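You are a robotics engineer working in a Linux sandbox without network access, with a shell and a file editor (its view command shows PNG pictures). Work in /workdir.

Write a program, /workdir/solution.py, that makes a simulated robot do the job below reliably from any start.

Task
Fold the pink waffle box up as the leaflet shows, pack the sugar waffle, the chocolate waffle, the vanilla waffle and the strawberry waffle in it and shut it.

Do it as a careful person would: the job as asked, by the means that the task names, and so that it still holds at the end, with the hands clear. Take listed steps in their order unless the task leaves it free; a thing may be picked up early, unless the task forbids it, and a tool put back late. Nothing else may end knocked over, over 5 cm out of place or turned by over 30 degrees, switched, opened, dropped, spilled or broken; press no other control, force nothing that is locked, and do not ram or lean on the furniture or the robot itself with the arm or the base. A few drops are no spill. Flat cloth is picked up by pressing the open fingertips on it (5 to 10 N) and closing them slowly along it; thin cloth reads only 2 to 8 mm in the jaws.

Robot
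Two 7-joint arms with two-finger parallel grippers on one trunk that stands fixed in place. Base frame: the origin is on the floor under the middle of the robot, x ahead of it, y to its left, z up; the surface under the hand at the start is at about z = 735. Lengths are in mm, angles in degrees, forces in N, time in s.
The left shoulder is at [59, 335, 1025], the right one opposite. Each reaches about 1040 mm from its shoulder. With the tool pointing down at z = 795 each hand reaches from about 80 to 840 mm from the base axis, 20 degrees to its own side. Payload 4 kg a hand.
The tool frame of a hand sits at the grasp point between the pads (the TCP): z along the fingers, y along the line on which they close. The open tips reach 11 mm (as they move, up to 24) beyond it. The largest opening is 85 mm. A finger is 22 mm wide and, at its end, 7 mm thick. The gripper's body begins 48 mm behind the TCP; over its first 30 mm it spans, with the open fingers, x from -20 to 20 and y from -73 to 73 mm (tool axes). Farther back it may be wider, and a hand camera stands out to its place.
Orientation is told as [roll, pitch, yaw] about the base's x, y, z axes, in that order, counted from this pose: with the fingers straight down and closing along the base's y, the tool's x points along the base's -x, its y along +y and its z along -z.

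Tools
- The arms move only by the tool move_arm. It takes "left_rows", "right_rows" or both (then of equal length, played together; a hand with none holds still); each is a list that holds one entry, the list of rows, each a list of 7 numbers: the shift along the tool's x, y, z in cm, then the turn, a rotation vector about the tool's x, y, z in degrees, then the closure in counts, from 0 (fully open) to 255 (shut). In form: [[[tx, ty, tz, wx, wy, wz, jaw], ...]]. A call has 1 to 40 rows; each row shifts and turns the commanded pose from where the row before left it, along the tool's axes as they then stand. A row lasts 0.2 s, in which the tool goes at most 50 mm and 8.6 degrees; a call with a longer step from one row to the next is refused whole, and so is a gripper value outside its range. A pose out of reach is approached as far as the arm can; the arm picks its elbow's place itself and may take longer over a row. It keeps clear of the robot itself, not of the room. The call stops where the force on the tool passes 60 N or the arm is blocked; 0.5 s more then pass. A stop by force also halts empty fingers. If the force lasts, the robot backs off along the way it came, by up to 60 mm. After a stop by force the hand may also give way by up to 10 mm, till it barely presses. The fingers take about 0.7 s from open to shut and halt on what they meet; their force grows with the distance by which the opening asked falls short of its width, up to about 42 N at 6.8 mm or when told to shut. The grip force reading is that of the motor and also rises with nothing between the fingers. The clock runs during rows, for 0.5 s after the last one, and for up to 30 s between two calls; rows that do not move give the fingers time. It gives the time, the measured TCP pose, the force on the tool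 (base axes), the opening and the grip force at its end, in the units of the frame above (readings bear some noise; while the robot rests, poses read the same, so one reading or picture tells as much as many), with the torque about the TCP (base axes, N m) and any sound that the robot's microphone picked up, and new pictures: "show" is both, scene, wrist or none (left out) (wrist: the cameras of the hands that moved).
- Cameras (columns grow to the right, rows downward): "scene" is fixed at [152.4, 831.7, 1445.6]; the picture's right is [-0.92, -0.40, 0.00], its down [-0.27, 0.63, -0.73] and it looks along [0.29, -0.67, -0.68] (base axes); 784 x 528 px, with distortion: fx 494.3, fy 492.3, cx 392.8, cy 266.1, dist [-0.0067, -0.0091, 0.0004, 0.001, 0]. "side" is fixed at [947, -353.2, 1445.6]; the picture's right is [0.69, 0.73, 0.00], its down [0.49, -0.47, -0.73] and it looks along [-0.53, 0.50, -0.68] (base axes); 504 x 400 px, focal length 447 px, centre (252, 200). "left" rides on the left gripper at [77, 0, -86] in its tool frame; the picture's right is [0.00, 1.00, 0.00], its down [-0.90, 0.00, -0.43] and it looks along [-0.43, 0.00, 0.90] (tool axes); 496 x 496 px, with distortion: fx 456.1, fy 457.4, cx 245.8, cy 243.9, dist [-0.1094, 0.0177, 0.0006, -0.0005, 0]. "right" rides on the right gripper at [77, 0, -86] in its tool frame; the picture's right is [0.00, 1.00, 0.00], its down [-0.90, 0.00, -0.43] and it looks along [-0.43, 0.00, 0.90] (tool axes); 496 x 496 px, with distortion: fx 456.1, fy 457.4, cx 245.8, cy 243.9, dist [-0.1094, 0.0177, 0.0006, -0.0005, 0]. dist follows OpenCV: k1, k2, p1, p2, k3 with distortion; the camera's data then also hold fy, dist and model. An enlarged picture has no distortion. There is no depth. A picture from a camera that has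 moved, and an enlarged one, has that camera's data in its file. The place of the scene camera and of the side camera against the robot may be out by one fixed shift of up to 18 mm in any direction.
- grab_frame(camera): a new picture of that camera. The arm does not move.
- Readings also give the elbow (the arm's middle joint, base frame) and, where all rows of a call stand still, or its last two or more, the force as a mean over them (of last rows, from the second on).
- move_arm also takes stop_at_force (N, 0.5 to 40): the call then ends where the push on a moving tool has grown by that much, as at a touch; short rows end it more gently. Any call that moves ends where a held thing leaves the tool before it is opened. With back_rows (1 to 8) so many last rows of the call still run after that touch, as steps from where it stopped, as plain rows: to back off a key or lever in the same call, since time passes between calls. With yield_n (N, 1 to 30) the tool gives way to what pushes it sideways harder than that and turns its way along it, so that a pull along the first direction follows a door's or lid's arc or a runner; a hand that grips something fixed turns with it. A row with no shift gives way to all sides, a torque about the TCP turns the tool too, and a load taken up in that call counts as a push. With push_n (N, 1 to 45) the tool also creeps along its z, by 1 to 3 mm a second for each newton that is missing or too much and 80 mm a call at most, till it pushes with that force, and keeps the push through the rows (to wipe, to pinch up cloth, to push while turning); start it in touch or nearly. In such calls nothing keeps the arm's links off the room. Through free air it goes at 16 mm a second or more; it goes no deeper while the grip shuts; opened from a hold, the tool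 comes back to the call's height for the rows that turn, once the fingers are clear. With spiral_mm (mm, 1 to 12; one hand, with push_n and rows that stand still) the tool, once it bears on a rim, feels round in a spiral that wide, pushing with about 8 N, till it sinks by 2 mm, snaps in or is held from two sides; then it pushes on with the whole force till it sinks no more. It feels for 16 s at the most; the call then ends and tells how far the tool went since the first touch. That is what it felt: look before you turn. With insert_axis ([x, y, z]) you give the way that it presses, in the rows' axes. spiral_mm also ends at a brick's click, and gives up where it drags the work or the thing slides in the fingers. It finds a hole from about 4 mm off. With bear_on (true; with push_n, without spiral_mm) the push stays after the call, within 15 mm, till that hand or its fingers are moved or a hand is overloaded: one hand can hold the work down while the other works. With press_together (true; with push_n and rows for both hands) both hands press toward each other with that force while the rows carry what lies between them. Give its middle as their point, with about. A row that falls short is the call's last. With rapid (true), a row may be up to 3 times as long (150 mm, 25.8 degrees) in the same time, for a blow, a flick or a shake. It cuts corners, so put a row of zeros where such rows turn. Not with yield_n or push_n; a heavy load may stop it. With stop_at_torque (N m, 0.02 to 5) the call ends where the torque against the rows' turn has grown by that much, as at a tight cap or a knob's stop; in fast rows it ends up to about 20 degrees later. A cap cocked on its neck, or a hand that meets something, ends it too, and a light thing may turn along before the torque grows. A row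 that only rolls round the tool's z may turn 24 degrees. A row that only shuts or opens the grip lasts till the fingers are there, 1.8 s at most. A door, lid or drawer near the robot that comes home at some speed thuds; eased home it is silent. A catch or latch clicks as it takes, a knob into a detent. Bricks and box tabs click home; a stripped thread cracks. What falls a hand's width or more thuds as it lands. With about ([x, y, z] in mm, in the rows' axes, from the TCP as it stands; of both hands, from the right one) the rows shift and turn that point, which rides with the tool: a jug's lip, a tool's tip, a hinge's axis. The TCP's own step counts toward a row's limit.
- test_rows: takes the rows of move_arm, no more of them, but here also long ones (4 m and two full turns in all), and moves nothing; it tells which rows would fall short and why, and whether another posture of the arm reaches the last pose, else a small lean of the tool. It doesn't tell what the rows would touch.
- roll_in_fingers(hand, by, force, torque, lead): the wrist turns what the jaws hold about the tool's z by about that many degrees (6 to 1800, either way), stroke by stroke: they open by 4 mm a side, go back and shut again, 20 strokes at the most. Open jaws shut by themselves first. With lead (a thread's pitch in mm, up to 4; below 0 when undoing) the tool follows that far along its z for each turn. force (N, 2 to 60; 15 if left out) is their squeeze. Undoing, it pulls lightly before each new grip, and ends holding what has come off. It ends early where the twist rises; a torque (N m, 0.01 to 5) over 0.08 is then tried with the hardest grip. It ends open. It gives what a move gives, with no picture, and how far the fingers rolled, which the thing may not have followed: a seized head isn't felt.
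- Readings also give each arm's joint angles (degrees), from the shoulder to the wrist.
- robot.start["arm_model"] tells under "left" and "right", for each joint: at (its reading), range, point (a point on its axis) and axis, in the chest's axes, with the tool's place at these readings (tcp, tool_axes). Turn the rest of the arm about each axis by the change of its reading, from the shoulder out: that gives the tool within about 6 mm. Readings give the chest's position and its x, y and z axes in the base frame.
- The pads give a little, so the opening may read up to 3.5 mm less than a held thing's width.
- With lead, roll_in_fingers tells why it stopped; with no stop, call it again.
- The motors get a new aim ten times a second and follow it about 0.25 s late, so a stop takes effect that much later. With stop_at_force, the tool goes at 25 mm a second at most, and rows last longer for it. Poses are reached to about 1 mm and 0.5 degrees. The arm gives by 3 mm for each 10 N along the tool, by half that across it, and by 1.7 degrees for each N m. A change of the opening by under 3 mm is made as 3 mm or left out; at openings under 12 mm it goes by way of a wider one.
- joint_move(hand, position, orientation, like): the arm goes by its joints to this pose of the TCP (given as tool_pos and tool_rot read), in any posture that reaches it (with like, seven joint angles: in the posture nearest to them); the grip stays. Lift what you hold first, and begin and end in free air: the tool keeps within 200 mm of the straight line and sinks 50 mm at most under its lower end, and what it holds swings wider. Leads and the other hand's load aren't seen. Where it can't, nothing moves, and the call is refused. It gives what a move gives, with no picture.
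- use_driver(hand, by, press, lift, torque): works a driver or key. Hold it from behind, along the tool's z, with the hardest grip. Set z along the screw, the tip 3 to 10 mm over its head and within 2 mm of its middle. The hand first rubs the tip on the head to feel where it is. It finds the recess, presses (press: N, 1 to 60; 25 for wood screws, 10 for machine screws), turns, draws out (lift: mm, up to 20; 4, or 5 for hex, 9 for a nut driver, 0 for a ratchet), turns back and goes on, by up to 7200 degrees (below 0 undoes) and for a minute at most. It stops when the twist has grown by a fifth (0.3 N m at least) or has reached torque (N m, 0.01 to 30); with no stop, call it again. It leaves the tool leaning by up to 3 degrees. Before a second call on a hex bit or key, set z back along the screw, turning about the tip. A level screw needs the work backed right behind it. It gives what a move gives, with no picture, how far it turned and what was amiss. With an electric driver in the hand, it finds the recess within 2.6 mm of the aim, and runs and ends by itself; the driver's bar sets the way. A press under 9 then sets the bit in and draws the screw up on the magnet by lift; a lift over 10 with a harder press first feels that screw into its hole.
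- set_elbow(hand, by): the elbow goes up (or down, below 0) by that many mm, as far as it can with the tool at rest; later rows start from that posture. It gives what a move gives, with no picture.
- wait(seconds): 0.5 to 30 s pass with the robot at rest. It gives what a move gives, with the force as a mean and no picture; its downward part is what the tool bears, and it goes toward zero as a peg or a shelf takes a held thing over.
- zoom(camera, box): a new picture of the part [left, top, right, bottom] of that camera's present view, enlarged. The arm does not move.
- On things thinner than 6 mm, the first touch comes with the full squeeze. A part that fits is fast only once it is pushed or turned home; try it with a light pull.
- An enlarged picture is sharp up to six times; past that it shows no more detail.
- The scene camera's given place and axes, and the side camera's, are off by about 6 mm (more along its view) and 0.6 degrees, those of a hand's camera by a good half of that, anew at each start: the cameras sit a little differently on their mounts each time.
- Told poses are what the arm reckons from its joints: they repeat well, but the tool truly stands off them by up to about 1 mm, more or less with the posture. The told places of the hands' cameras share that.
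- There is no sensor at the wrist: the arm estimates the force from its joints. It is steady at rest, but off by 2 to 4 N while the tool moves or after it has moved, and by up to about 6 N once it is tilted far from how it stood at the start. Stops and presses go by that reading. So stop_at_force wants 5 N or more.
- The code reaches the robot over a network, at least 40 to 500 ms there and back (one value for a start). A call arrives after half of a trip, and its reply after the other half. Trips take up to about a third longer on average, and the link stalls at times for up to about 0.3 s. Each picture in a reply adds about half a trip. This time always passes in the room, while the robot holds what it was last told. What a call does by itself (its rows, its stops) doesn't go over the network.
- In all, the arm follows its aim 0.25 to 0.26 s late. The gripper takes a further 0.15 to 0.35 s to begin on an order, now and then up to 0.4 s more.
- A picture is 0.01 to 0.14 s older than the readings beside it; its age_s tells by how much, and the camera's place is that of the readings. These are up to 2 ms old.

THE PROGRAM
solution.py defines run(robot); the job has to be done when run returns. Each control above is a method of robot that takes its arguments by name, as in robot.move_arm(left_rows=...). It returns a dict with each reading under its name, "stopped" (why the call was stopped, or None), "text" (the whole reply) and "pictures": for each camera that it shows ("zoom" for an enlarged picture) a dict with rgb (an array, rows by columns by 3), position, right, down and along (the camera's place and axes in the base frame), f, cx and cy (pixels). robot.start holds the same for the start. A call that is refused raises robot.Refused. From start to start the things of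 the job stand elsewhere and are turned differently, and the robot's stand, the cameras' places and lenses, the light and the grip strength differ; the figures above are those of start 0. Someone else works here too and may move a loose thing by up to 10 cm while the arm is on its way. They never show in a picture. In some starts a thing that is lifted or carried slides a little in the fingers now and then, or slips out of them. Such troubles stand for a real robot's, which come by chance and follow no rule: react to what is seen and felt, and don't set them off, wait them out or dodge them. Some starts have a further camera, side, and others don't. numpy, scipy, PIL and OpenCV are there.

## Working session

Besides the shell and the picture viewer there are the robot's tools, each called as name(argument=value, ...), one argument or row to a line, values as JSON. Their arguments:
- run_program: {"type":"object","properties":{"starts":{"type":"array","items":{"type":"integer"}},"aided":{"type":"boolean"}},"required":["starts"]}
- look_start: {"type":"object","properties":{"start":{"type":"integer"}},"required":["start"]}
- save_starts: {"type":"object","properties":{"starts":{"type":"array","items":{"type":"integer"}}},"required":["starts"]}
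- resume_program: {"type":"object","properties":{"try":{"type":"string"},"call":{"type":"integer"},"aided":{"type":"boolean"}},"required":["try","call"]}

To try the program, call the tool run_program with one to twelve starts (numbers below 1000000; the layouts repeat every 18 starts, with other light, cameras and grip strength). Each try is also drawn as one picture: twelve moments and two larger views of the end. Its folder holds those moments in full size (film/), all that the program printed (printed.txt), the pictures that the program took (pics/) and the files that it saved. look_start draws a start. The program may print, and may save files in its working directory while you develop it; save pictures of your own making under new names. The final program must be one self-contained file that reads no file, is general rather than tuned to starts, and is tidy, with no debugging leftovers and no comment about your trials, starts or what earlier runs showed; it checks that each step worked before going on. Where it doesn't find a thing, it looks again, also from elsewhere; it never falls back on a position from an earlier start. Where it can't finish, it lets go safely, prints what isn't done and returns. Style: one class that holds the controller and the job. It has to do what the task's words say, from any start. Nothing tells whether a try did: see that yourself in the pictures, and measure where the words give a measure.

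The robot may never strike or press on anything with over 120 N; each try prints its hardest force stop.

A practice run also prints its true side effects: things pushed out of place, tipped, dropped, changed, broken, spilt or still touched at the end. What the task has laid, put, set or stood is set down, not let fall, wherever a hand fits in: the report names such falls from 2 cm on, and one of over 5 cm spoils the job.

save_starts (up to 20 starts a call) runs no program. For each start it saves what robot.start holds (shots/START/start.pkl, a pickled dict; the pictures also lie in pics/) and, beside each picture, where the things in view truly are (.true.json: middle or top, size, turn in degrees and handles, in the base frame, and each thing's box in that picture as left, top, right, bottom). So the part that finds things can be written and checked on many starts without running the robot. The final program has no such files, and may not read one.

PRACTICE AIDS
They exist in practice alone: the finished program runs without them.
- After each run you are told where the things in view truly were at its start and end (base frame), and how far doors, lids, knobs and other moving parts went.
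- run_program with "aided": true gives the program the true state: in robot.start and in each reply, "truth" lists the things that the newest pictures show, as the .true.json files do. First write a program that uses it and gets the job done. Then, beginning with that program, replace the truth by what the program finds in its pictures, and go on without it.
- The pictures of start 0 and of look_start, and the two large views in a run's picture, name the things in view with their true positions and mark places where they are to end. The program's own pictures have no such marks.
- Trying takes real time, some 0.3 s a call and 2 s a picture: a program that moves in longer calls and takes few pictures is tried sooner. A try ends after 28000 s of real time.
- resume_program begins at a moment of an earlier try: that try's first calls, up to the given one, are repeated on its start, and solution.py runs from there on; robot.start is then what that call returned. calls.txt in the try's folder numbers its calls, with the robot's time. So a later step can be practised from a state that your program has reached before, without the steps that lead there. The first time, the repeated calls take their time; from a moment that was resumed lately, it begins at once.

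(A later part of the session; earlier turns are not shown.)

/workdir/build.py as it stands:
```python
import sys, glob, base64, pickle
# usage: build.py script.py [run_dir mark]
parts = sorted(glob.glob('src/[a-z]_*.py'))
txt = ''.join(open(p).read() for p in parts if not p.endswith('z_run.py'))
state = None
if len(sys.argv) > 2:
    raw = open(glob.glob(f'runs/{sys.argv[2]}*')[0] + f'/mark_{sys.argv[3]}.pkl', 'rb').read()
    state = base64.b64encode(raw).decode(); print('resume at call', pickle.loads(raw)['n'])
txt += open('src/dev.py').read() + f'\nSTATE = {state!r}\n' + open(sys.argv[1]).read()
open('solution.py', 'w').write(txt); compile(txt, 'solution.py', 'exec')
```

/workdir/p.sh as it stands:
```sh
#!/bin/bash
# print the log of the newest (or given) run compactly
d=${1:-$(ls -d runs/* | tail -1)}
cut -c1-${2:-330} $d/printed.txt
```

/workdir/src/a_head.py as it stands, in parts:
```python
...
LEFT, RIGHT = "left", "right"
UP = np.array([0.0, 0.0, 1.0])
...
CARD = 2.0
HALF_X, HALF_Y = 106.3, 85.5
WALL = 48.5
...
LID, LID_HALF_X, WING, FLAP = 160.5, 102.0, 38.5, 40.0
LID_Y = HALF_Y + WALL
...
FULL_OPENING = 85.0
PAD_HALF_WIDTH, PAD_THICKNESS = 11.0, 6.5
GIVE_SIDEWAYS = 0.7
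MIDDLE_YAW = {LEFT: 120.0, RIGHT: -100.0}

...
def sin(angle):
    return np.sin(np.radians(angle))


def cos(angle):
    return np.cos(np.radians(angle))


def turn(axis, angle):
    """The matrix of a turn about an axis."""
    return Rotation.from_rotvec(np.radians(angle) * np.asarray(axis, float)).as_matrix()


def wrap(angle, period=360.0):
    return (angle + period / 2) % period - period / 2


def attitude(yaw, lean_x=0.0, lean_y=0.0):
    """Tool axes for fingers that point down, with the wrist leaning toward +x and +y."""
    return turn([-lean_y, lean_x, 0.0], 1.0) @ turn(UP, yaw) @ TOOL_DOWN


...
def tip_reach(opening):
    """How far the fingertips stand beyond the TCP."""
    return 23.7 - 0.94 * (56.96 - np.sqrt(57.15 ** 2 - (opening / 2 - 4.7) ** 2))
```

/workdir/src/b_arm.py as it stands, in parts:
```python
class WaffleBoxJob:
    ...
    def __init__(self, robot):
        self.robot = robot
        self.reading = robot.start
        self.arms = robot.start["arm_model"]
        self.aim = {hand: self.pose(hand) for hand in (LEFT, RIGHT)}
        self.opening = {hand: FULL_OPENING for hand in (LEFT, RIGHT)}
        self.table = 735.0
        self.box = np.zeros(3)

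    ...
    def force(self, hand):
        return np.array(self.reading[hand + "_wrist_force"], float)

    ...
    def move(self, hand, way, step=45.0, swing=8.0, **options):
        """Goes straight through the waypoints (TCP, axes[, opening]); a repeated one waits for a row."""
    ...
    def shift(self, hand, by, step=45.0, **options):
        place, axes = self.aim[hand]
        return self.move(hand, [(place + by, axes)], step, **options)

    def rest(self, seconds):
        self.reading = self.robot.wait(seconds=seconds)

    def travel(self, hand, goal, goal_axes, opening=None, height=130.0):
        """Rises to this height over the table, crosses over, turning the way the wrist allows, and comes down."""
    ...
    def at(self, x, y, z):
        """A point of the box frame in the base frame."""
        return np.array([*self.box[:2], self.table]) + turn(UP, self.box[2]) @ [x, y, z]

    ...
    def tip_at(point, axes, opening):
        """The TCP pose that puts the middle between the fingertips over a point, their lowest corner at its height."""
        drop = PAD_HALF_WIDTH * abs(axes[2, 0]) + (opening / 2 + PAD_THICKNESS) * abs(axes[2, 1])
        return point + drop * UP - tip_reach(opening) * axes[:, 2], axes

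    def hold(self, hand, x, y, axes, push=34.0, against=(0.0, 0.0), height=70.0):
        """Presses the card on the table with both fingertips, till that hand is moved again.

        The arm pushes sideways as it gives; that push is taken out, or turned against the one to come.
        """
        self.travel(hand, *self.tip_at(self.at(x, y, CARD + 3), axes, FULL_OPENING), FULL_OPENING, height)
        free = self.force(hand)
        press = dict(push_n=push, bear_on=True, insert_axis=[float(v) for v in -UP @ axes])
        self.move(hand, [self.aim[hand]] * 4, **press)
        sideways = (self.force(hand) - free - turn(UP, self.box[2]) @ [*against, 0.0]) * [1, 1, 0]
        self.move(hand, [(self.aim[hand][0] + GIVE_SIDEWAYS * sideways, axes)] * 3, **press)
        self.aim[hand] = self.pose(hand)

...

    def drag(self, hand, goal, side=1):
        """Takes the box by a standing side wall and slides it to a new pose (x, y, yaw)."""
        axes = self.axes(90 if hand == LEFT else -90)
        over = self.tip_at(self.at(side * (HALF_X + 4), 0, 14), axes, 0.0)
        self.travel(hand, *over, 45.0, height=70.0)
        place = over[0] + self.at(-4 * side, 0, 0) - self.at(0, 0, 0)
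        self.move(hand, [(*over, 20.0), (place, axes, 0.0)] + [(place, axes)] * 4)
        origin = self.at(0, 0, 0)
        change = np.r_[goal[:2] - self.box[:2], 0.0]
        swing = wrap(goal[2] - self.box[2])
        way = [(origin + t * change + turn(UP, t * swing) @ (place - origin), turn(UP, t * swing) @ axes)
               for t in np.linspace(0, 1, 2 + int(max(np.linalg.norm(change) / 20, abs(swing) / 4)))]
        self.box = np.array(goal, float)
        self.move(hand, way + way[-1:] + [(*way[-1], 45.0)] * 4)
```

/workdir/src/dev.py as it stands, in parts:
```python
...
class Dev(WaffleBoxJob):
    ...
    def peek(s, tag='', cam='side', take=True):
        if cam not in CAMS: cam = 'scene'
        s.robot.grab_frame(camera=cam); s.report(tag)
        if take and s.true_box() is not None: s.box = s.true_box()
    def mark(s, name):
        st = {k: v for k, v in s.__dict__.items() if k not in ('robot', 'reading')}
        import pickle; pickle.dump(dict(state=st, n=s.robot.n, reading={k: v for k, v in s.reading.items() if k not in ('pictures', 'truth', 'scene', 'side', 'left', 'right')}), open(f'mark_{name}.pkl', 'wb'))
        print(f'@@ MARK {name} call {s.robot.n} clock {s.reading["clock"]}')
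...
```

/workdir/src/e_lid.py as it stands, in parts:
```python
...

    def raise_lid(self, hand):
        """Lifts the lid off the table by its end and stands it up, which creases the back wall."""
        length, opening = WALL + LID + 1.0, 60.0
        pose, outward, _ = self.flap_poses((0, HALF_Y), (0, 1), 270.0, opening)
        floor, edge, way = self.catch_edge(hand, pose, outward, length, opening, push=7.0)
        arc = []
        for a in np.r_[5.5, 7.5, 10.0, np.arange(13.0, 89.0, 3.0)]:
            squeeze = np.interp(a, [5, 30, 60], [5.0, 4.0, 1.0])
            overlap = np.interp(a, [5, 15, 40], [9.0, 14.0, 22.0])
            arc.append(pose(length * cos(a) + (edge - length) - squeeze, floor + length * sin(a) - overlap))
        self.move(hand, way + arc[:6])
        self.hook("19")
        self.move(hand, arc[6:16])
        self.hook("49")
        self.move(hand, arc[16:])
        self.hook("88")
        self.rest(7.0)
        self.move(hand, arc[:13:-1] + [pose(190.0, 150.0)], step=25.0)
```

View /workdir/runs/023_start1/film.png

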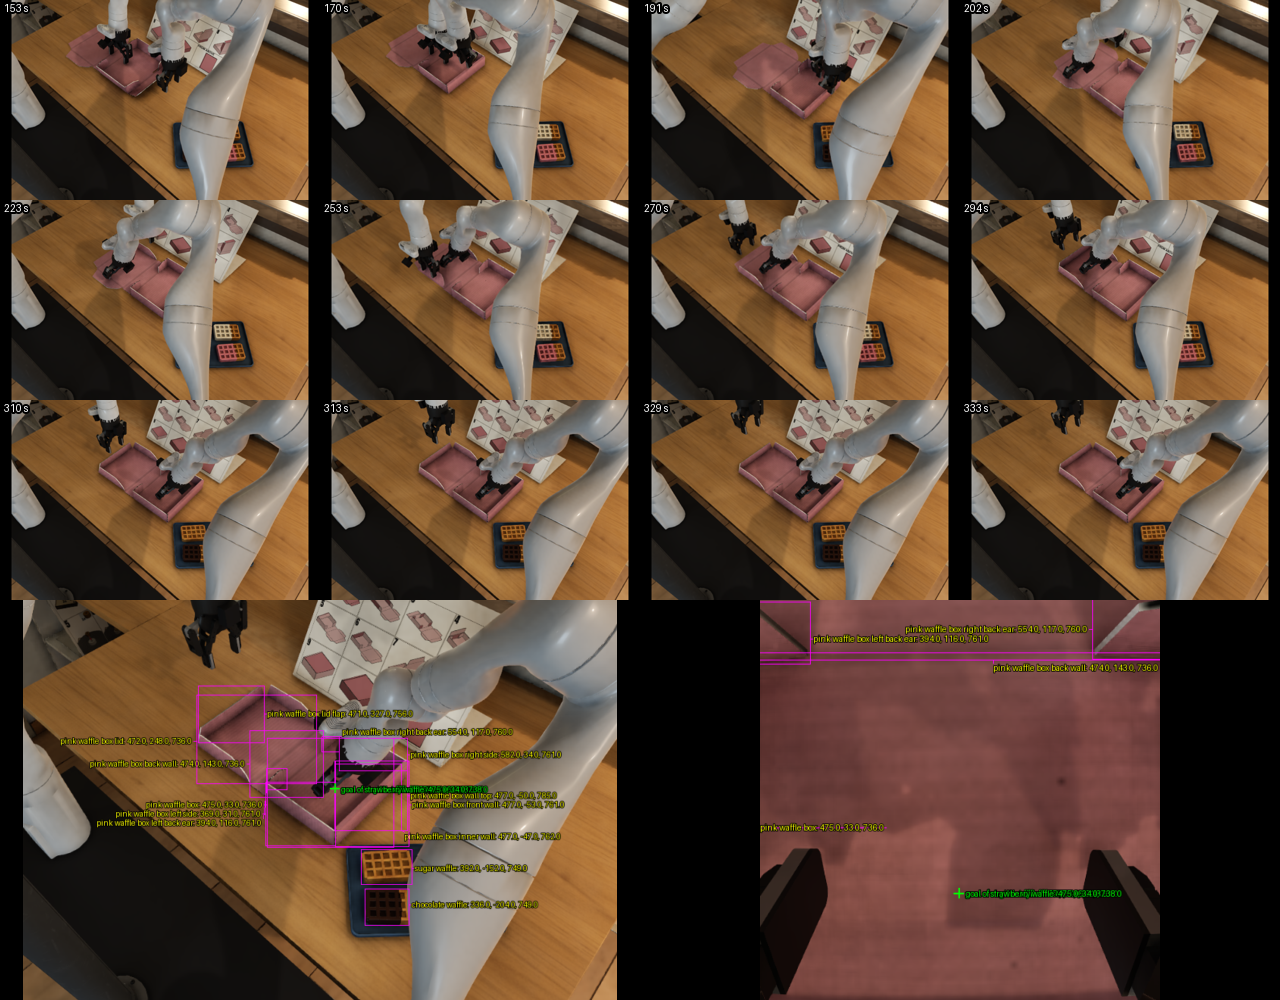

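```bash
cd /workdir && python3 - <<'E'
import re
s=open('src/b_arm.py').read()
a=s.index('    def hold('); b=s.index('    def drag(')
s=s[:a]+'''    def hold(self, hand, x, y, axes, push=34.0, against=(0.0, 0.0), height=70.0, level=CARD):
        """Presses the card on the table with both fingertips, till that hand is lifted off.

        The arm pushes sideways as it gives; that push is taken out, or turned against the one to come.
        """
        self.travel(hand, *self.tip_at(self.at(x, y, level + 3), axes, FULL_OPENING), FULL_OPENING, height)
        free = self.force(hand)
        press = dict(push_n=push, bear_on=True, insert_axis=[float(v) for v in -UP @ axes])
        self.move(hand, [self.aim[hand]] * 4, **press)
        sideways = (self.force(hand) - free - turn(UP, self.box[2]) @ [*against, 0.0]) * [1, 1, 0]
        self.move(hand, [(self.aim[hand][0] + GIVE_SIDEWAYS * sideways, axes)] * 3, **press)
        self.relief[hand] = GIVE_DOWN * push * UP - GIVE_SIDEWAYS * sideways

    def lift_off(self, hand):
        """Unloads a hand that presses along the way it was loaded, so that it drags nothing, and lifts it."""
        start = self.pose(hand)[0]
        place, axes = self.aim[hand]
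        eased = place + self.relief.pop(hand, 0.0)
        self.move(hand, [(eased, axes), (eased + 25.0 * UP, axes)], step=10.0)
        for _ in range(2):
            self.aim[hand] = self.pose(hand)
            if self.aim[hand][0][2] > start[2] + 12:
                break
            self.shift(hand, 25.0 * UP, step=12.5)
        self.aim[hand] = self.pose(hand)

'''+s[b:]
s=s.replace("        self.table = 735.0\n","        self.relief = {}\n        self.table = 735.0\n")
open('src/b_arm.py','w').write(s)
s=open('src/a_head.py').read()
s=s.replace("GIVE_SIDEWAYS = 0.7\n","GIVE_SIDEWAYS, GIVE_DOWN = 0.7, 0.6\n")
open('src/a_head.py','w').write(s)
E
cat >> src/e_lid.py <<'E'

    def shut_lid(self):
        """Pushes the lid over from behind, while the other hand keeps the box down by its rim, and presses it home."""
        axes, opening, radius = self.axes(270, 0, 20), 60.0, LID - 22.0

        def pose(angle, gap=0.0):
            """The angle is that of the lid to the table; up to 90 degrees the back wall swings with it."""
            wall = min(angle, 90.0)
            normal = np.array([0.0, sin(angle), -cos(angle)])
            point = self.at(*([0.0, HALF_Y + WALL * cos(wall) + radius * cos(angle),
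                               1 + WALL * sin(wall) + radius * sin(angle)] + (1 + gap) * normal))
            across = np.clip(8 * (turn(UP, self.box[2]) @ normal) @ axes[:, 0], -1, 1)
            return point + across * PAD_HALF_WIDTH * axes[:, 0] - tip_reach(opening) * axes[:, 2], axes

        self.hold(RIGHT, 0, -HALF_Y - 2, self.axes(-90, 0, -25), push=12.0, level=WALL - 1)
        self.travel(LEFT, pose(22.0)[0] + self.at(0, 60, 0) - self.at(0, 0, 0), axes, opening, height=190.0)
        self.move(LEFT, [pose(a) for a in np.arange(22.0, 91.0, 4.0)])
        self.hook("90")
        self.move(LEFT, [pose(a) for a in np.arange(94.0, 123.0, 4.0)])
        self.hook("122")
        self.move(LEFT, [pose(a) for a in np.arange(126.0, 155.0, 4.0)])
        self.hook("154")
        self.lift_off(RIGHT)
        self.shift(RIGHT, self.at(0, -90, 30) - self.at(0, 0, 0))
        self.hook("alone")
        self.move(LEFT, [pose(a) for a in np.arange(156.0, 169.0, 2.0)], stop_at_force=12.0)
        self.hook("168")
        self.move(LEFT, [pose(a) for a in np.arange(170.0, 181.0, 2.0)] + [pose(180.0, -8.0)], step=4.0, stop_at_force=12.0)
        self.hook("down")
        self.rest(4.0)
        self.lift_off(LEFT)
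E
cat > exp.py <<'E'
def script(j):
    def hook(s, tag):
        s.peek(tag, take=False)
    Dev.hook = hook
    j.shift(RIGHT, 25 * UP); j.aim[RIGHT] = j.pose(RIGHT)
    j.peek('start')
    j.hold(RIGHT, 0, 0, j.axes(-90, 0, -25), push=25.0, against=(0, 3))
    j.raise_lid(LEFT)
    j.hook('raised')
    j.lift_off(RIGHT)
    j.rest(3.0)
    j.hook('free'); j.mark('raised')
    j.travel(RIGHT, j.at(0, -120, 200), j.axes(0))
    j.peek('look', 'scene')
    T = dict(j.robot.truth)
    W = {'sugar waffle': (392, -152, 135), 'chocolate waffle': (336, -204, 130), 'vanilla waffle': (470, -235, 132), 'strawberry waffle': (415, -287, 136)}
    for name, (x, y) in zip(W, ((46, 35), (-46, 35), (46, -29), (-46, -29))):
        ax = attitude(-45 + wrap(W[name][2] + 45, 180))
        p = j.tip_at(np.array([*W[name][:2], 739.0 + 10]), ax, 50.0)
        j.travel(RIGHT, *p, 68.0, height=70.0)
        j.move(RIGHT, [(*p, 48.0)])
        j.travel(RIGHT, *j.tip_at(j.at(x, y, CARD + 10.5), j.axes(0), 50.0), height=75.0)
        j.move(RIGHT, [(*j.aim[RIGHT], 59.0)])
        j.shift(RIGHT, 70 * UP)
    j.peek('packed'); j.mark('packed')
    j.shut_lid()
    j.hook('shut'); j.rest(5.0); j.hook('later')
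    j.shift(LEFT, 150 * UP)
    j.peek('end', 'scene')
E
python3 build.py exp.py 023 flaps
```

```text
resume at call 138
```

resume_program(
  try="023_start1",
  call=138,
  aided=true,
)

```text
start 1: the program ran to its end; ended at 353 s after 31 calls; force stops 0; side effects: waffle chocolate was dropped, not set down; chocolate waffle was let fall 5 cm into its place; picture: runs/024_start1/film.png
truly, at the start (base frame, mm): pink waffle box middle [380.0, 149.0, 736.0], turned -6.0 degrees; sugar waffle middle [392.0, -152.0, 749.0], turned 135.0 degrees; pink waffle box inside top [380.0, 150.0, 737.0], turned -6.0 degrees; chocolate waffle middle [336.0, -204.0, 749.0], turned 130.0 degrees; vanilla waffle middle [470.0, -235.0, 749.0], turned 132.0 degrees; strawberry waffle middle [415.0, -287.0, 749.0], turned 136.0 degrees; pink waffle box right side middle [510.0, 136.0, 736.0], turned to 0.0 degrees (shut 90.0, open 0.0); waffle box leaflet middle [738.0, 118.0, 868.0], turned -92.0 degrees; pink waffle box right front ear middle [498.0, 24.0, 736.0], turned to -0.0 degrees (shut 90.0, open 0.0); pink waffle box right back ear middle [521.0, 244.0, 736.0], turned to 0.0 degrees (shut 90.0, open 0.0); pink waffle box front wall middle [368.0, 39.0, 736.0], turned to -0.0 degrees (shut 90.0, open 0.0); pink waffle box wall top middle [366.0, 13.0, 736.0], turned to -0.0 degrees (shut 90.0, open 0.0); pink waffle box back wall middle [391.0, 258.0, 736.0], turned to -0.0 degrees (shut 90.0, open 0.0); pink waffle box inner wall middle [363.0, -14.0, 736.0], turned to -0.0 degrees (shut 90.0, open 0.0); pink waffle box right lid wing middle [523.0, 354.0, 736.0], turned to 0.0 degrees (shut 90.0, open 0.0); waffle tray middle [403.0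, -219.0, 741.0], turned 43.0 degrees
truly, at the end (base frame, mm): pink waffle box middle [476.0, 34.0, 736.0], turned 1.0 degrees; sugar waffle middle [521.0, 71.0, 747.0], turned -179.0 degrees; pink waffle box inside top [476.0, 36.0, 737.0], turned 1.0 degrees; chocolate waffle middle [358.0, -152.0, 753.0], turned 142.0 degrees; vanilla waffle middle [470.0, -235.0, 749.0], turned 132.0 degrees; strawberry waffle middle [415.0, -287.0, 749.0], turned 136.0 degrees; pink waffle box left front ear middle [400.0, -50.0, 761.0], turned to 89.6 degrees (shut 90.0, open 0.0); pink waffle box lid flap middle [471.0, 318.0, 795.0], turned to 97.3 degrees (shut 90.0, open 0.0); pink waffle box wall top middle [477.0, -49.0, 785.0], turned to 84.2 degrees (shut 90.0, open 0.0); pink waffle box front wall middle [477.0, -52.0, 761.0], turned to 89.4 degrees (shut 90.0, open 0.0); pink waffle box inner wall middle [477.0, -45.0, 762.0], turned to 94.9 degrees (shut 90.0, open 0.0); pink waffle box left side middle [369.0, 32.0, 761.0], turned to 88.9 degrees (shut 90.0, open 0.0); pink waffle box lid middle [473.0, 247.0, 757.0], turned to 14.4 degrees (shut 90.0, open 0.0); waffle tray middle [403.0, -219.0, 741.0], turned 43.0 degrees; pink waffle box right lid wing middle [575.0, 247.0, 776.0], turned to 90.1 degrees (shut 90.0, open 0.0); pink waffle box left lid wing middle [371.0, 244.0, 776.0], turned to 91.9 degrees (shut 90.0, open 0.0)
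truly, parts that move: pink waffle box right side turns from 90 (shut) to 0 (open) degrees: 0 at the start, 0 to 89.9 on the way, 89.8 at the end; pink waffle box right front ear turns from 90 (shut) to 0 (open) degrees: -0 at the start, -0 to -0 on the way, -0 at the end; pink waffle box right back ear turns from 90 (shut) to 0 (open) degrees: 0 at the start, 0 to 89.1 on the way, 89 at the end; pink waffle box front wall turns from 90 (shut) to 0 (open) degrees: -0 at the start, -0 to 89.9 on the way, 89.4 at the end; pink waffle box wall top turns from 90 (shut) to 0 (open) degrees: -0 at the start, -0 to 84.2 on the way, 84.2 at the end; pink waffle box back wall turns from 90 (shut) to 0 (open) degrees: -0 at the start, -0.2 to 12.2 on the way, -0 at the end; pink waffle box inner wall turns from 90 (shut) to 0 (open) degrees: -0 at the start, -0 to 101.7 on the way, 94.9 at the end; pink waffle box right lid wing turns from 90 (shut) to 0 (open) degrees: 0 at the start, 0 to 152.5 on the way, 90.1 at the end
7 ls=88.9 lid=43.7 lf=97.7 rbe=89.0 rs=89.8 wt=84.2
#152 316s l tip [  1.  106.1 188. ] lag [-1.  -0.7  0.4] att [-90.    0.   -0.1] F [-0.1  0.  -1.2] w60.0 g0.1 q [ 48  28  36  94 -18  63 -99] 
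== 88 #153 box [476.2  34.4   0.9] est-true [-0.1  0.7  0.1] tilt 0 fw=89.4 iw=94.9 lbe=86.7 ls=88.9 lid=14.1 rbe=89.0 rlw=90.1 rs=89.8 wt=84.2
#155 328s l tip [  0.6 287.3 150.3] lag [-0.6 -0.8 -0.3] att [-89.9  -0.1   0.1] F [-1.3  0.7 -1.3] w60.0 g0.1 q [ 28  26  38 107 -20  54 -72] 
== raised #156 box [476.2  34.4   0.9] est-true [-0.1  0.7  0.1] tilt 0 fw=89.4 iw=94.9 lbe=86.7 ls=88.9 lid=14.1 lf=97.3 rbe=89.0 rs=89.8 wt=84.2
#157 329s r tip [ 0.8 -1.  33. ] lag [-0.8  1.  16.7] att [-90.1  -0.1 -25.4] F [-1.3  1.2 -1.1] w85.2 g0.1 q [  4  54 -39 100  21  23  46] 
== free #159 box [476.   34.4   0.8] est-true [0.1 0.7 0.2] tilt 0 fw=89.4 iw=94.9 lbe=86.7 ls=88.9 lid=14.3 lf=97.3 rbe=89.0 rs=89.8 wt=84.2
@@ MARK raised call 159 clock 332.7
#160 337s r tip [   0.2 -119.2  189.2] lag [-0.2 -0.8  0.4] att [ 0.1  0.1 -0.1] F [ 0.   1.2 -2.3] w85.2 g0.0 q [ -4  44 -62  87  40  73 118] 
== look #161 box [476.   34.4   0.8] est-true [0.1 0.7 0.2] tilt 0 fw=89.4 iw=94.9 llw=91.9 ls=88.9 lid=14.3 lf=97.3 rlw=90.1 rs=89.8 wt=84.2
#162 339s r tip [ -86.3 -185.4   17.6] lag [-0.3  0.   0.6] att [-45.6   0.3   0.4] F [0.7 0.5 0.4] w68.4 g0.0 q [  2  44 -38 118  48  36  62] 
#163 340s r tip [ -86.8 -185.1   15.3] lag [ 0.2 -0.3 -1.3] att [-45.6   0.2   0.4] F [-0.2  0.3  2.1] w49.6 g4.5 q [  2  43 -39 118  48  36  62] 
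#164 343s r tip [45.3 36.4 12.1] lag [ 0.7 -1.5  0.4] att [ 0.1 -0.1  0.3] F [0.  0.5 0. ] w49.6 g3.8 q [ 20  67 -50  66  50  68 111] 
#165 344s r tip [45.3 36.2 14.1] lag [ 0.7 -1.3  0.4] att [ 0.  -0.1  0.3] F [-0.  -0.1 -0.8] w59.5 g0.0 q [ 20  67 -50  66  50  68 111] 
#166 346s r tip [45.3 36.  83. ] lag [ 0.7 -1.1  1.5] att [ 0.  -0.1  0.3] F [ 0.2  1.1 -1.5] w59.5 g0.1 q [ 20  62 -52  63  46  74 113] 
#167 350s r tip [-143.  -236.8   19.2] lag [-0.2  0.2 -1. ] att [-50.7   0.1   0.3] F [-0.8  0.3 -2.4] w68.4 g0.1 q [  0  37 -34 132  52  25  53] 
#168 351s r tip [-143.  -236.7   15.4] lag [-0.3  0.1 -1.5] att [-50.7   0.1   0.3] F [-1.3  0.2  1.2] w49.2 g5.0 q [  0  37 -34 132  52  26  53] 
#169 353s r tip [-101.1 -117.4   77.7] lag [ 55.  152.2 -65.7] att [-28.6   0.4   0.3] F [ 0.1 -0.5 -1.2] w47.2 g0.0 q [  4  41 -50 111  42  49  75] stopped in row 6 (right hand): the held thing left the tool; the comma
TROUBLE the right hand did not get to its place
```

```bash
cd /workdir && ./p.sh "" 215 | head -18; grep -n -i "heard" runs/024_start1/texts.txt | head
```

```text
#139 296s r tip [ -6.5 184.3  27.8] lag [1.4 2.8 5.2] att [-90.3   0.6 -27.6] F [-0.1  2.1 -1.3] w85.2 g0.0 q [ 28  63 -35  73  19  31  34] 
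== start #140 box [476.1  35.1   1. ] est-true [ 3.2 15.5 -1.2] tilt 0 iw=94.9 lbe=86.7 llw=92.0 ls=88.9 lf=97.7 rbe=89.0 rs=89.8 wt=84.2
#141 298s r tip [ 0.6 -0.2  9.2] lag [-0.6  0.2  0.4] att [-90.1  -0.  -25.2] F [0.6 1.  0.3] w85.2 g0.1 q [  6  56 -37 100  22  21  46] 
#142 299s r tip [ 1.2 -0.5  7. ] lag [-1.2  0.5  2.6] att [-90.1  -0.1 -25.1] F [-2.8 -4.1 24.4] w85.6 g1.1 q [  6  56 -37  99  22  21  46] 
#143 301s r tip [ 0.9 -0.6  7.2] lag [-3.3 -4.9  2.5] att [-90.1  -0.3 -25.6] F [ 0.2  4.1 22.7] w85.6 g0.4 q [  5  56 -37 100  22  20  46] 
#144 302s l tip [ -0.4 316.1   3.8] lag [0.4 0.5 1.2] att [-85.9  -0.7  -0.3] F [-0.2 -0.2 -1.4] w60.0 g0.0 q [ 15  42  26 115 -34  30 -60] 
#145 303s l tip [ -0.1 315.5   0.9] lag [ 0.1  1.1 -5.9] att [-85.9  -0.8  -0.3] F [-0.1 -0.4  0.2] w60.0 g0.2 q [ 15  42  25 115 -35  30 -60] touch
#146 305s l tip [  1.2 310.5   0.9] lag [-1.3 -6.3 -0.4] att [-85.6  -0.5  -0.4] F [-0.6 10.4  0.9] w60.0 g0.5 q [ 16  42  26 114 -34  30 -61] 
#147 306s l tip [  1.1 310.6   0.9] lag [-1.2 -3.9 -0.4] att [-85.6  -0.5  -0.2] F [0.3 5.9 0.8] w60.0 g0.3 q [ 16  42  26 114 -34  30 -61] 
#148 310s l tip [  0.8 297.8  54.1] lag [-0.8 -4.6 -0.6] att [-90.    0.   -0.3] F [0.7 5.9 0.6] w59.5 g0.1 q [ 21  36  30 112 -28  39 -64] 
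== 19 #149 box [476.2  34.4   0.9] est-true [-0.1  0.7  0.1] tilt 0 bw=7.6 fw=89.4 iw=94.9 lbe=86.7 ls=88.9 lid=11.6 lf=97.7 rbe=89.0 rs=89.8 wt=84.2
#150 313s l tip [  0.7 235.2 136.9] lag [-0.7 -0.5  0.1] att [-90.   -0.1  -0.1] F [-1.2  0.9  0.7] w60.0 g0.6 q [ 34  28  36 107 -20  52 -79] 
== 49 #151 box [476.2  34.4   0.9] est-true [-0.1  0.7  0.1] tilt 0 bw=12.2 fw=89.4 iw=94.9 lbe=86.7 ls=88.9 lid=43.7 lf=97.7 rbe=89.0 rs=89.8 wt=84.2
#152 316s l tip [  1.  106.1 188. ] lag [-1.  -0.7  0.4] att [-90.    0.   -0.1] F [-0.1  0.  -1.2] w60.0 g0.1 q [ 48  28  36  94 -18  63 -99] 
== 88 #153 box [476.2  34.4   0.9] est-true [-0.1  0.7  0.1] tilt 0 fw=89.4 iw=94.9 lbe=86.7 ls=88.9 lid=14.1 rbe=89.0 rlw=90.1 rs=89.8 wt=84.2
#155 328s l tip [  0.6 287.3 150.3] lag [-0.6 -0.8 -0.3] att [-89.9  -0.1   0.1] F [-1.3  0.7 -1.3] w60.0 g0.1 q [ 28  26  38 107 -20  54 -72] 
== raised #156 box [476.2  34.4   0.9] est-true [-0.1  0.7  0.1] tilt 0 fw=89.4 iw=94.9 lbe=86.7 ls=88.9 lid=14.1 lf=97.3 rbe=89.0 rs=89.8 wt=84.2
#157 329s r tip [ 0.8 -1.  33. ] lag [-0.8  1.  16.7] att [-90.1  -0.1 -25.4] F [-1.3  1.2 -1.1] w85.2 g0.1 q [  4  54 -39 100  21  23  46] 
```

View /workdir/runs/024_start1/film.png

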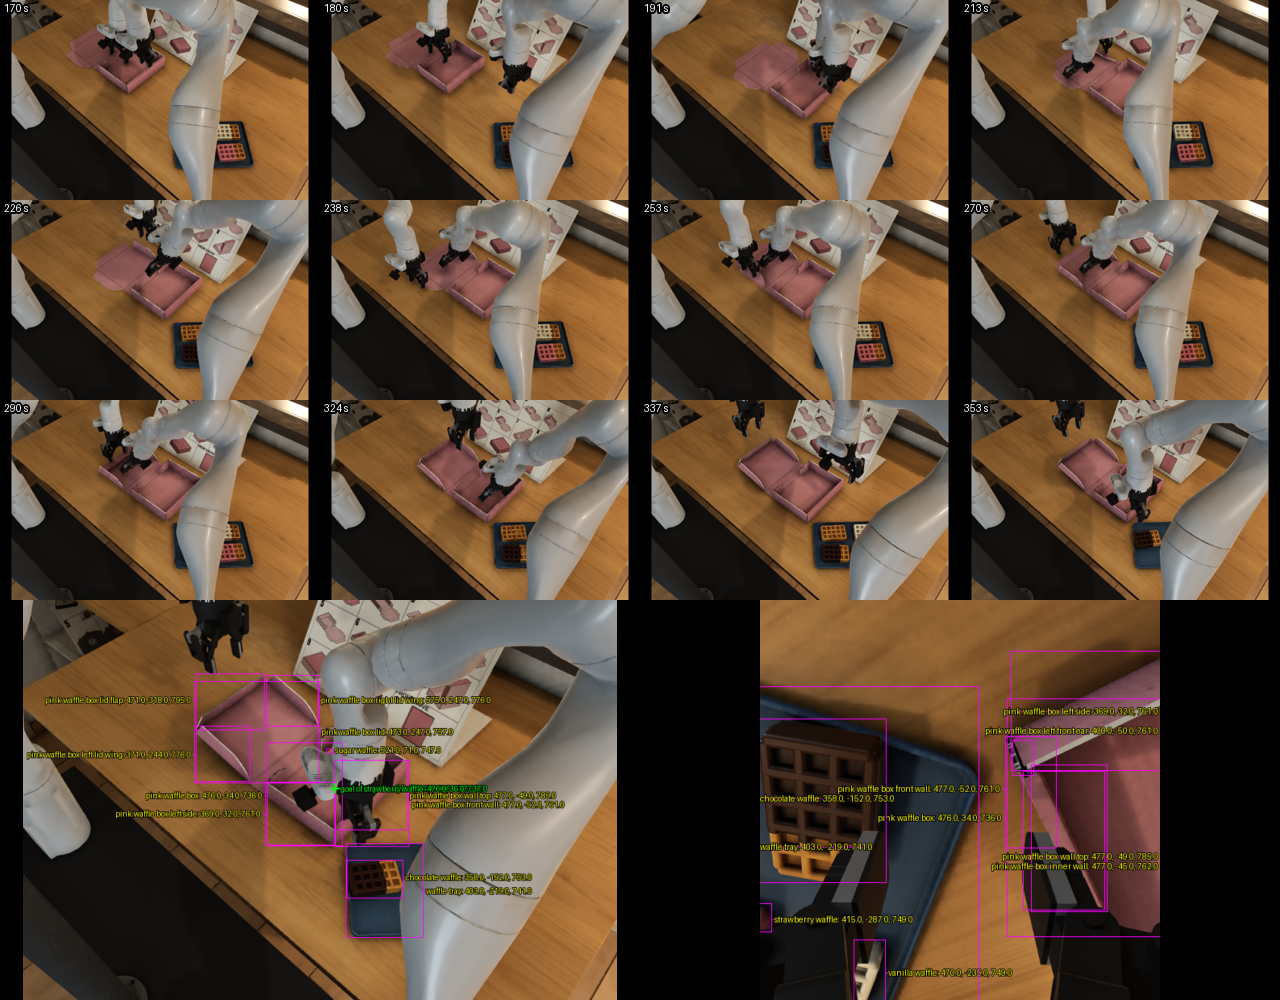

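```bash
cd /workdir && python3 - <<'E'
s=open('src/b_arm.py').read()
s=s.replace("height=70.0, level=CARD):","height=70.0, level=CARD, opening=FULL_OPENING):")
s=s.replace("axes, FULL_OPENING), FULL_OPENING, height)","axes, opening), opening, height)")
open('src/b_arm.py','w').write(s)
s=open('src/e_lid.py').read()
a=s.index('    def raise_lid('); b=s.index('    def shut_lid(')
s=s[:a]+'''    def raise_back(self):
        """Takes the lid by a wing, close to the back wall, and swings it upright, which creases that wall."""
        self.hold(RIGHT, -35, 0, self.axes(-90, 0, -25), push=25.0, opening=60.0)
        axes = self.axes(90, 0, 40)
        place = self.at(LID_HALF_X, LID_Y + 38, 13) - tip_reach(0.0) * axes[:, 2]
        hinge = self.at(0, HALF_Y, CARD / 2)

        def pose(angle, back=0.0):
            swing = turn(self.at(1, 0, 0) - self.at(0, 0, 0), angle)
            return hinge + swing @ (place - back * axes[:, 2] - hinge), swing @ axes

        self.travel(LEFT, *pose(0.0, 60.0), 30.0, height=70.0)
        self.move(LEFT, [pose(0.0), (*pose(0.0), 0.0)] + [pose(0.0)] * 4)
        self.move(LEFT, [pose(a) for a in np.linspace(5, 30, 6)])
        self.hook("30")
        self.move(LEFT, [pose(a) for a in np.linspace(35, 90, 12)])
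        self.hook("90")
        self.rest(8.0)
        self.move(LEFT, [pose(a) for a in np.linspace(85, 50, 6)] + [(*pose(50.0), 30.0)] * 4 + [pose(50.0, 70.0)])
        self.lift_off(RIGHT)

'''+s[b:]
open('src/e_lid.py','w').write(s)
E
cat > exp.py <<'E'
def script(j):
    def hook(s, tag):
        s.peek(tag, take=False)
    Dev.hook = hook
    j.shift(RIGHT, 25 * UP); j.aim[RIGHT] = j.pose(RIGHT)
    j.peek('start')
    j.raise_back()
    j.rest(3.0)
    j.hook('free'); j.mark('raised')
    j.travel(LEFT, j.at(0, 330, 230), j.axes(200), height=200.0)
    j.travel(RIGHT, j.at(0, -120, 200), j.axes(0))
    j.peek('look', 'scene')
    W = {'sugar waffle': (392, -152, 135), 'chocolate waffle': (336, -204, 130), 'vanilla waffle': (470, -235, 132), 'strawberry waffle': (415, -287, 136)}
    for name, (x, y) in zip(W, ((46, 35), (-46, 35), (46, -29), (-46, -29))):
        w = (*W[name], 739.0)
        for attempt in range(3):
            ax = attitude(-45 + wrap(w[2] + 45, 180))
            p = j.tip_at(np.array([*w[:2], w[3] + 9]), ax, 50.0)
            j.travel(RIGHT, *p, 68.0, height=70.0)
            j.move(RIGHT, [(*p, 47.5)])
            try:
                j.travel(RIGHT, *j.tip_at(j.at(x, y, CARD + 9.5), j.axes(0), 50.0), height=70.0)
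                break
            except Trouble:
                j.rest(1.0); j.robot.grab_frame(camera='right'); t = j.robot.truth.get(name)
                if not t: j.robot.grab_frame(camera='scene'); t = j.robot.truth.get(name)
                print('LOST', t); w = (*t['centre'][:2], t['yaw'], t['centre'][2] - 10)
        j.move(RIGHT, [(*j.aim[RIGHT], 59.0)])
        j.shift(RIGHT, 70 * UP)
    j.peek('packed'); j.mark('packed')
    j.shut_lid()
    j.hook('shut'); j.rest(5.0); j.hook('later')
    j.shift(LEFT, 150 * UP)
    j.peek('end', 'scene')
E
python3 build.py exp.py 023 flaps
```

```text
resume at call 138
```

resume_program(
  try="023_start1",
  call=138,
  aided=true,
)

```text
start 1: the program ran to its end; ended at 421 s after 65 calls; force stops 0; side effects: none; picture: runs/025_start1/film.png
truly, at the start (base frame, mm): pink waffle box middle [380.0, 149.0, 736.0], turned -6.0 degrees; sugar waffle middle [392.0, -152.0, 749.0], turned 135.0 degrees; pink waffle box inside top [380.0, 150.0, 737.0], turned -6.0 degrees; chocolate waffle middle [336.0, -204.0, 749.0], turned 130.0 degrees; vanilla waffle middle [470.0, -235.0, 749.0], turned 132.0 degrees; strawberry waffle middle [415.0, -287.0, 749.0], turned 136.0 degrees; pink waffle box right side middle [510.0, 136.0, 736.0], turned to 0.0 degrees (shut 90.0, open 0.0); waffle box leaflet middle [738.0, 118.0, 868.0], turned -92.0 degrees; pink waffle box right front ear middle [498.0, 24.0, 736.0], turned to -0.0 degrees (shut 90.0, open 0.0); pink waffle box right back ear middle [521.0, 244.0, 736.0], turned to 0.0 degrees (shut 90.0, open 0.0); pink waffle box front wall middle [368.0, 39.0, 736.0], turned to -0.0 degrees (shut 90.0, open 0.0); pink waffle box wall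 top middle [366.0, 13.0, 736.0], turned to -0.0 degrees (shut 90.0, open 0.0); pink waffle box back wall middle [391.0, 258.0, 736.0], turned to -0.0 degrees (shut 90.0, open 0.0); pink waffle box inner wall middle [363.0, -14.0, 736.0], turned to -0.0 degrees (shut 90.0, open 0.0); pink waffle box right lid wing middle [523.0, 354.0, 736.0], turned to 0.0 degrees (shut 90.0, open 0.0); waffle tray middle [403.0, -219.0, 741.0], turned 43.0 degrees
truly, at the end (base frame, mm): pink waffle box middle [477.0, 34.0, 736.0], turned 0.0 degrees; sugar waffle middle [523.0, 70.0, 747.0], turned -180.0 degrees; pink waffle box inside top [477.0, 35.0, 737.0], turned 0.0 degrees; chocolate waffle middle [430.0, 73.0, 747.0], turned -180.0 degrees; vanilla waffle middle [524.0, 6.0, 747.0], turned -180.0 degrees; strawberry waffle middle [433.0, 6.0, 747.0], turned -180.0 degrees; pink waffle box wall top middle [478.0, -49.0, 785.0], turned to 84.2 degrees (shut 90.0, open 0.0); pink waffle box lid flap middle [477.0, 90.0, 923.0], turned to 97.5 degrees (shut 90.0, open 0.0); pink waffle box front wall middle [478.0, -52.0, 761.0], turned to 89.4 degrees (shut 90.0, open 0.0); pink waffle box inner wall middle [478.0, -46.0, 762.0], turned to 94.9 degrees (shut 90.0, open 0.0); waffle tray middle [403.0, -219.0, 741.0], turned 43.0 degrees; pink waffle box lid middle [477.0, 130.0, 852.0], turned to 54.4 degrees (shut 90.0, open 0.0); pink waffle box right lid wing middle [579.0, 111.0, 851.0], turned to 89.7 degrees (shut 90.0, open 0.0); pink waffle box left lid wing middle [375.0, 110.0, 851.0], turned to 91.8 degrees (shut 90.0, open 0.0); pink waffle box left side middle [371.0, 33.0, 761.0], turned to 89.4 degrees (shut 90.0, open 0.0); pink waffle box right side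 middle [584.0, 35.0, 761.0], turned to 89.8 degrees (shut 90.0, open 0.0)
truly, parts that move: pink waffle box right side turns from 90 (shut) to 0 (open) degrees: 0 at the start, 0 to 89.8 on the way, 89.8 at the end; pink waffle box right front ear turns from 90 (shut) to 0 (open) degrees: -0 at the start, -0 to -0 on the way, -0 at the end; pink waffle box right back ear turns from 90 (shut) to 0 (open) degrees: 0 at the start, 0 to 90 on the way, 89.1 at the end; pink waffle box front wall turns from 90 (shut) to 0 (open) degrees: -0 at the start, -0 to 90.1 on the way, 89.4 at the end; pink waffle box wall top turns from 90 (shut) to 0 (open) degrees: -0 at the start, -0 to 84.2 on the way, 84.2 at the end; pink waffle box back wall turns from 90 (shut) to 0 (open) degrees: -0 at the start, -0 to 90.5 on the way, 88.3 at the end; pink waffle box inner wall turns from 90 (shut) to 0 (open) degrees: -0 at the start, -0 to 94.9 on the way, 94.9 at the end; pink waffle box right lid wing turns from 90 (shut) to 0 (open) degrees: 0 at the start, 0 to 90.2 on the way, 89.7 at the end
3] est-true [-0.2 -0.   0. ] tilt 0 bw=86.3 fw=89.5 iw=94.9 llw=91.9 ls=89.0 lid=6.0 lf=97.7 rlw=89.8 rs=89.8 wt=84.2
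#186 396s l tip [  0.9  22.1 162.5] lag [-0.8  1.4  1.1] att [-90.   -0.3  19.5] F [0.  0.  0.6] w60.0 g0.3 q [ 27  28   8 100 -29  49 -92] 
== 122 #187 box [477.4  33.6   0.3] est-true [-0.2 -0.   0. ] tilt 0 bw=90.5 fw=89.5 iw=94.9 llw=91.9 ls=89.0 lid=32.5 lf=97.7 rbe=90.0 rlw=89.8 rs=89.8 wt=84.2
#188 398s l tip [  1.3 -31.4 106.1] lag [-1.2  1.6  1.8] att [-89.9  -0.4  19.6] F [1.7 0.5 1.7] w60.0 g0.1 q [ 31  35   6  99 -32  41 -93] 
== 154 #189 box [477.4  33.6   0.3] est-true [-0.2 -0.   0. ] tilt 0 bw=90.5 fw=89.5 iw=94.9 llw=91.9 ls=89.0 lid=64.9 lf=97.7 rbe=90.0 rlw=89.8 rs=89.8 wt=84.2
#190 400s r tip [ -0.1 -87.2  76.9] lag [ 0.  -0.3 10.4] att [-89.9   0.1 -25.1] F [-0.8  1.6 -2.5] w85.2 g0.1 q [-12  49 -48 105  22  29  50] 
#191 401s r tip [  -0.6 -177.5  107.1] lag [ 0.5  0.3 -0.2] att [-90.    0.  -25.2] F [ 0.   2.4 -1. ] w85.2 g0.1 q [-28  46 -55 108  21  36  60] 
== alone #192 box [477.4  33.6   0.3] est-true [-0.2 -0.   0. ] tilt 0 bw=90.5 fw=89.4 iw=94.9 llw=91.9 ls=89.0 lid=64.9 lf=97.7 rlw=89.8 rs=89.8 wt=84.2
#193 403s l tip [  1.8 -60.9  80.8] lag [-1.7  0.9  2.2] att [-89.9  -0.3  19.6] F [0.6 0.9 1. ] w60.0 g0.0 q [ 34  39   5  97 -33  38 -95] 
== 168 #194 box [477.2  33.8   0.4] est-true [ 0.  -0.2 -0.2] tilt 0 bw=90.5 fw=89.4 iw=94.9 llw=91.9 ls=89.0 lid=78.8 lf=97.6 rlw=89.8 rs=89.8 wt=84.2
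#195 407s l tip [  2.3 -63.6  48.7] lag [-2.2  0.3 -2.4] att [-89.8  -0.2  19.7] F [-1.1  1.3  9.5] w60.4 g1.7 q [ 33  43   4  98 -35  34 -92] 
== down #196 box [477.2  33.8   0.4] est-true [ 0.  -0.2 -0.2] tilt 0 bw=90.5 fw=89.4 iw=94.9 llw=91.9 ls=89.3 lid=91.9 lf=97.5 rlw=89.8 rs=89.8 wt=84.2
#198 413s l tip [  1.4 -64.3  69.3] lag [-1.3  1.   1.9] att [-89.9  -0.3  19.6] F [1.3 0.2 0.3] w60.0 g0.3 q [ 34  40   5  97 -34  37 -94] 
== shut #199 box [477.2  33.8   0.4] est-true [ 0.  -0.2 -0.2] tilt 0 bw=88.3 fw=89.4 iw=94.9 llw=91.9 ls=89.4 lid=85.9 lf=97.5 rlw=89.8 rs=89.8 wt=84.2
== later #201 box [477.2  33.8   0.4] est-true [ 0.  -0.2 -0.2] tilt 0 bw=88.3 fw=89.4 iw=94.9 llw=91.9 ls=89.4 lid=85.9 lf=97.5 rlw=89.7 rs=89.8 wt=84.2
#202 421s l tip [  1.7 -63.5 217.6] lag [-0.2 -0.8  1.7] att [-89.9  -0.4  19.6] F [ 1.  -0.   1.2] w60.0 g0.0 q [  38   28   11   87  -26   58 -106] 
== end #203 box [477.1  33.9   0.5] est-true [ 0.1 -0.3 -0.2] tilt 0 fw=89.4 iw=94.9 llw=91.8 ls=89.4 lid=54.4 lf=97.5 rlw=89.7 rs=89.8 wt=84.2
```

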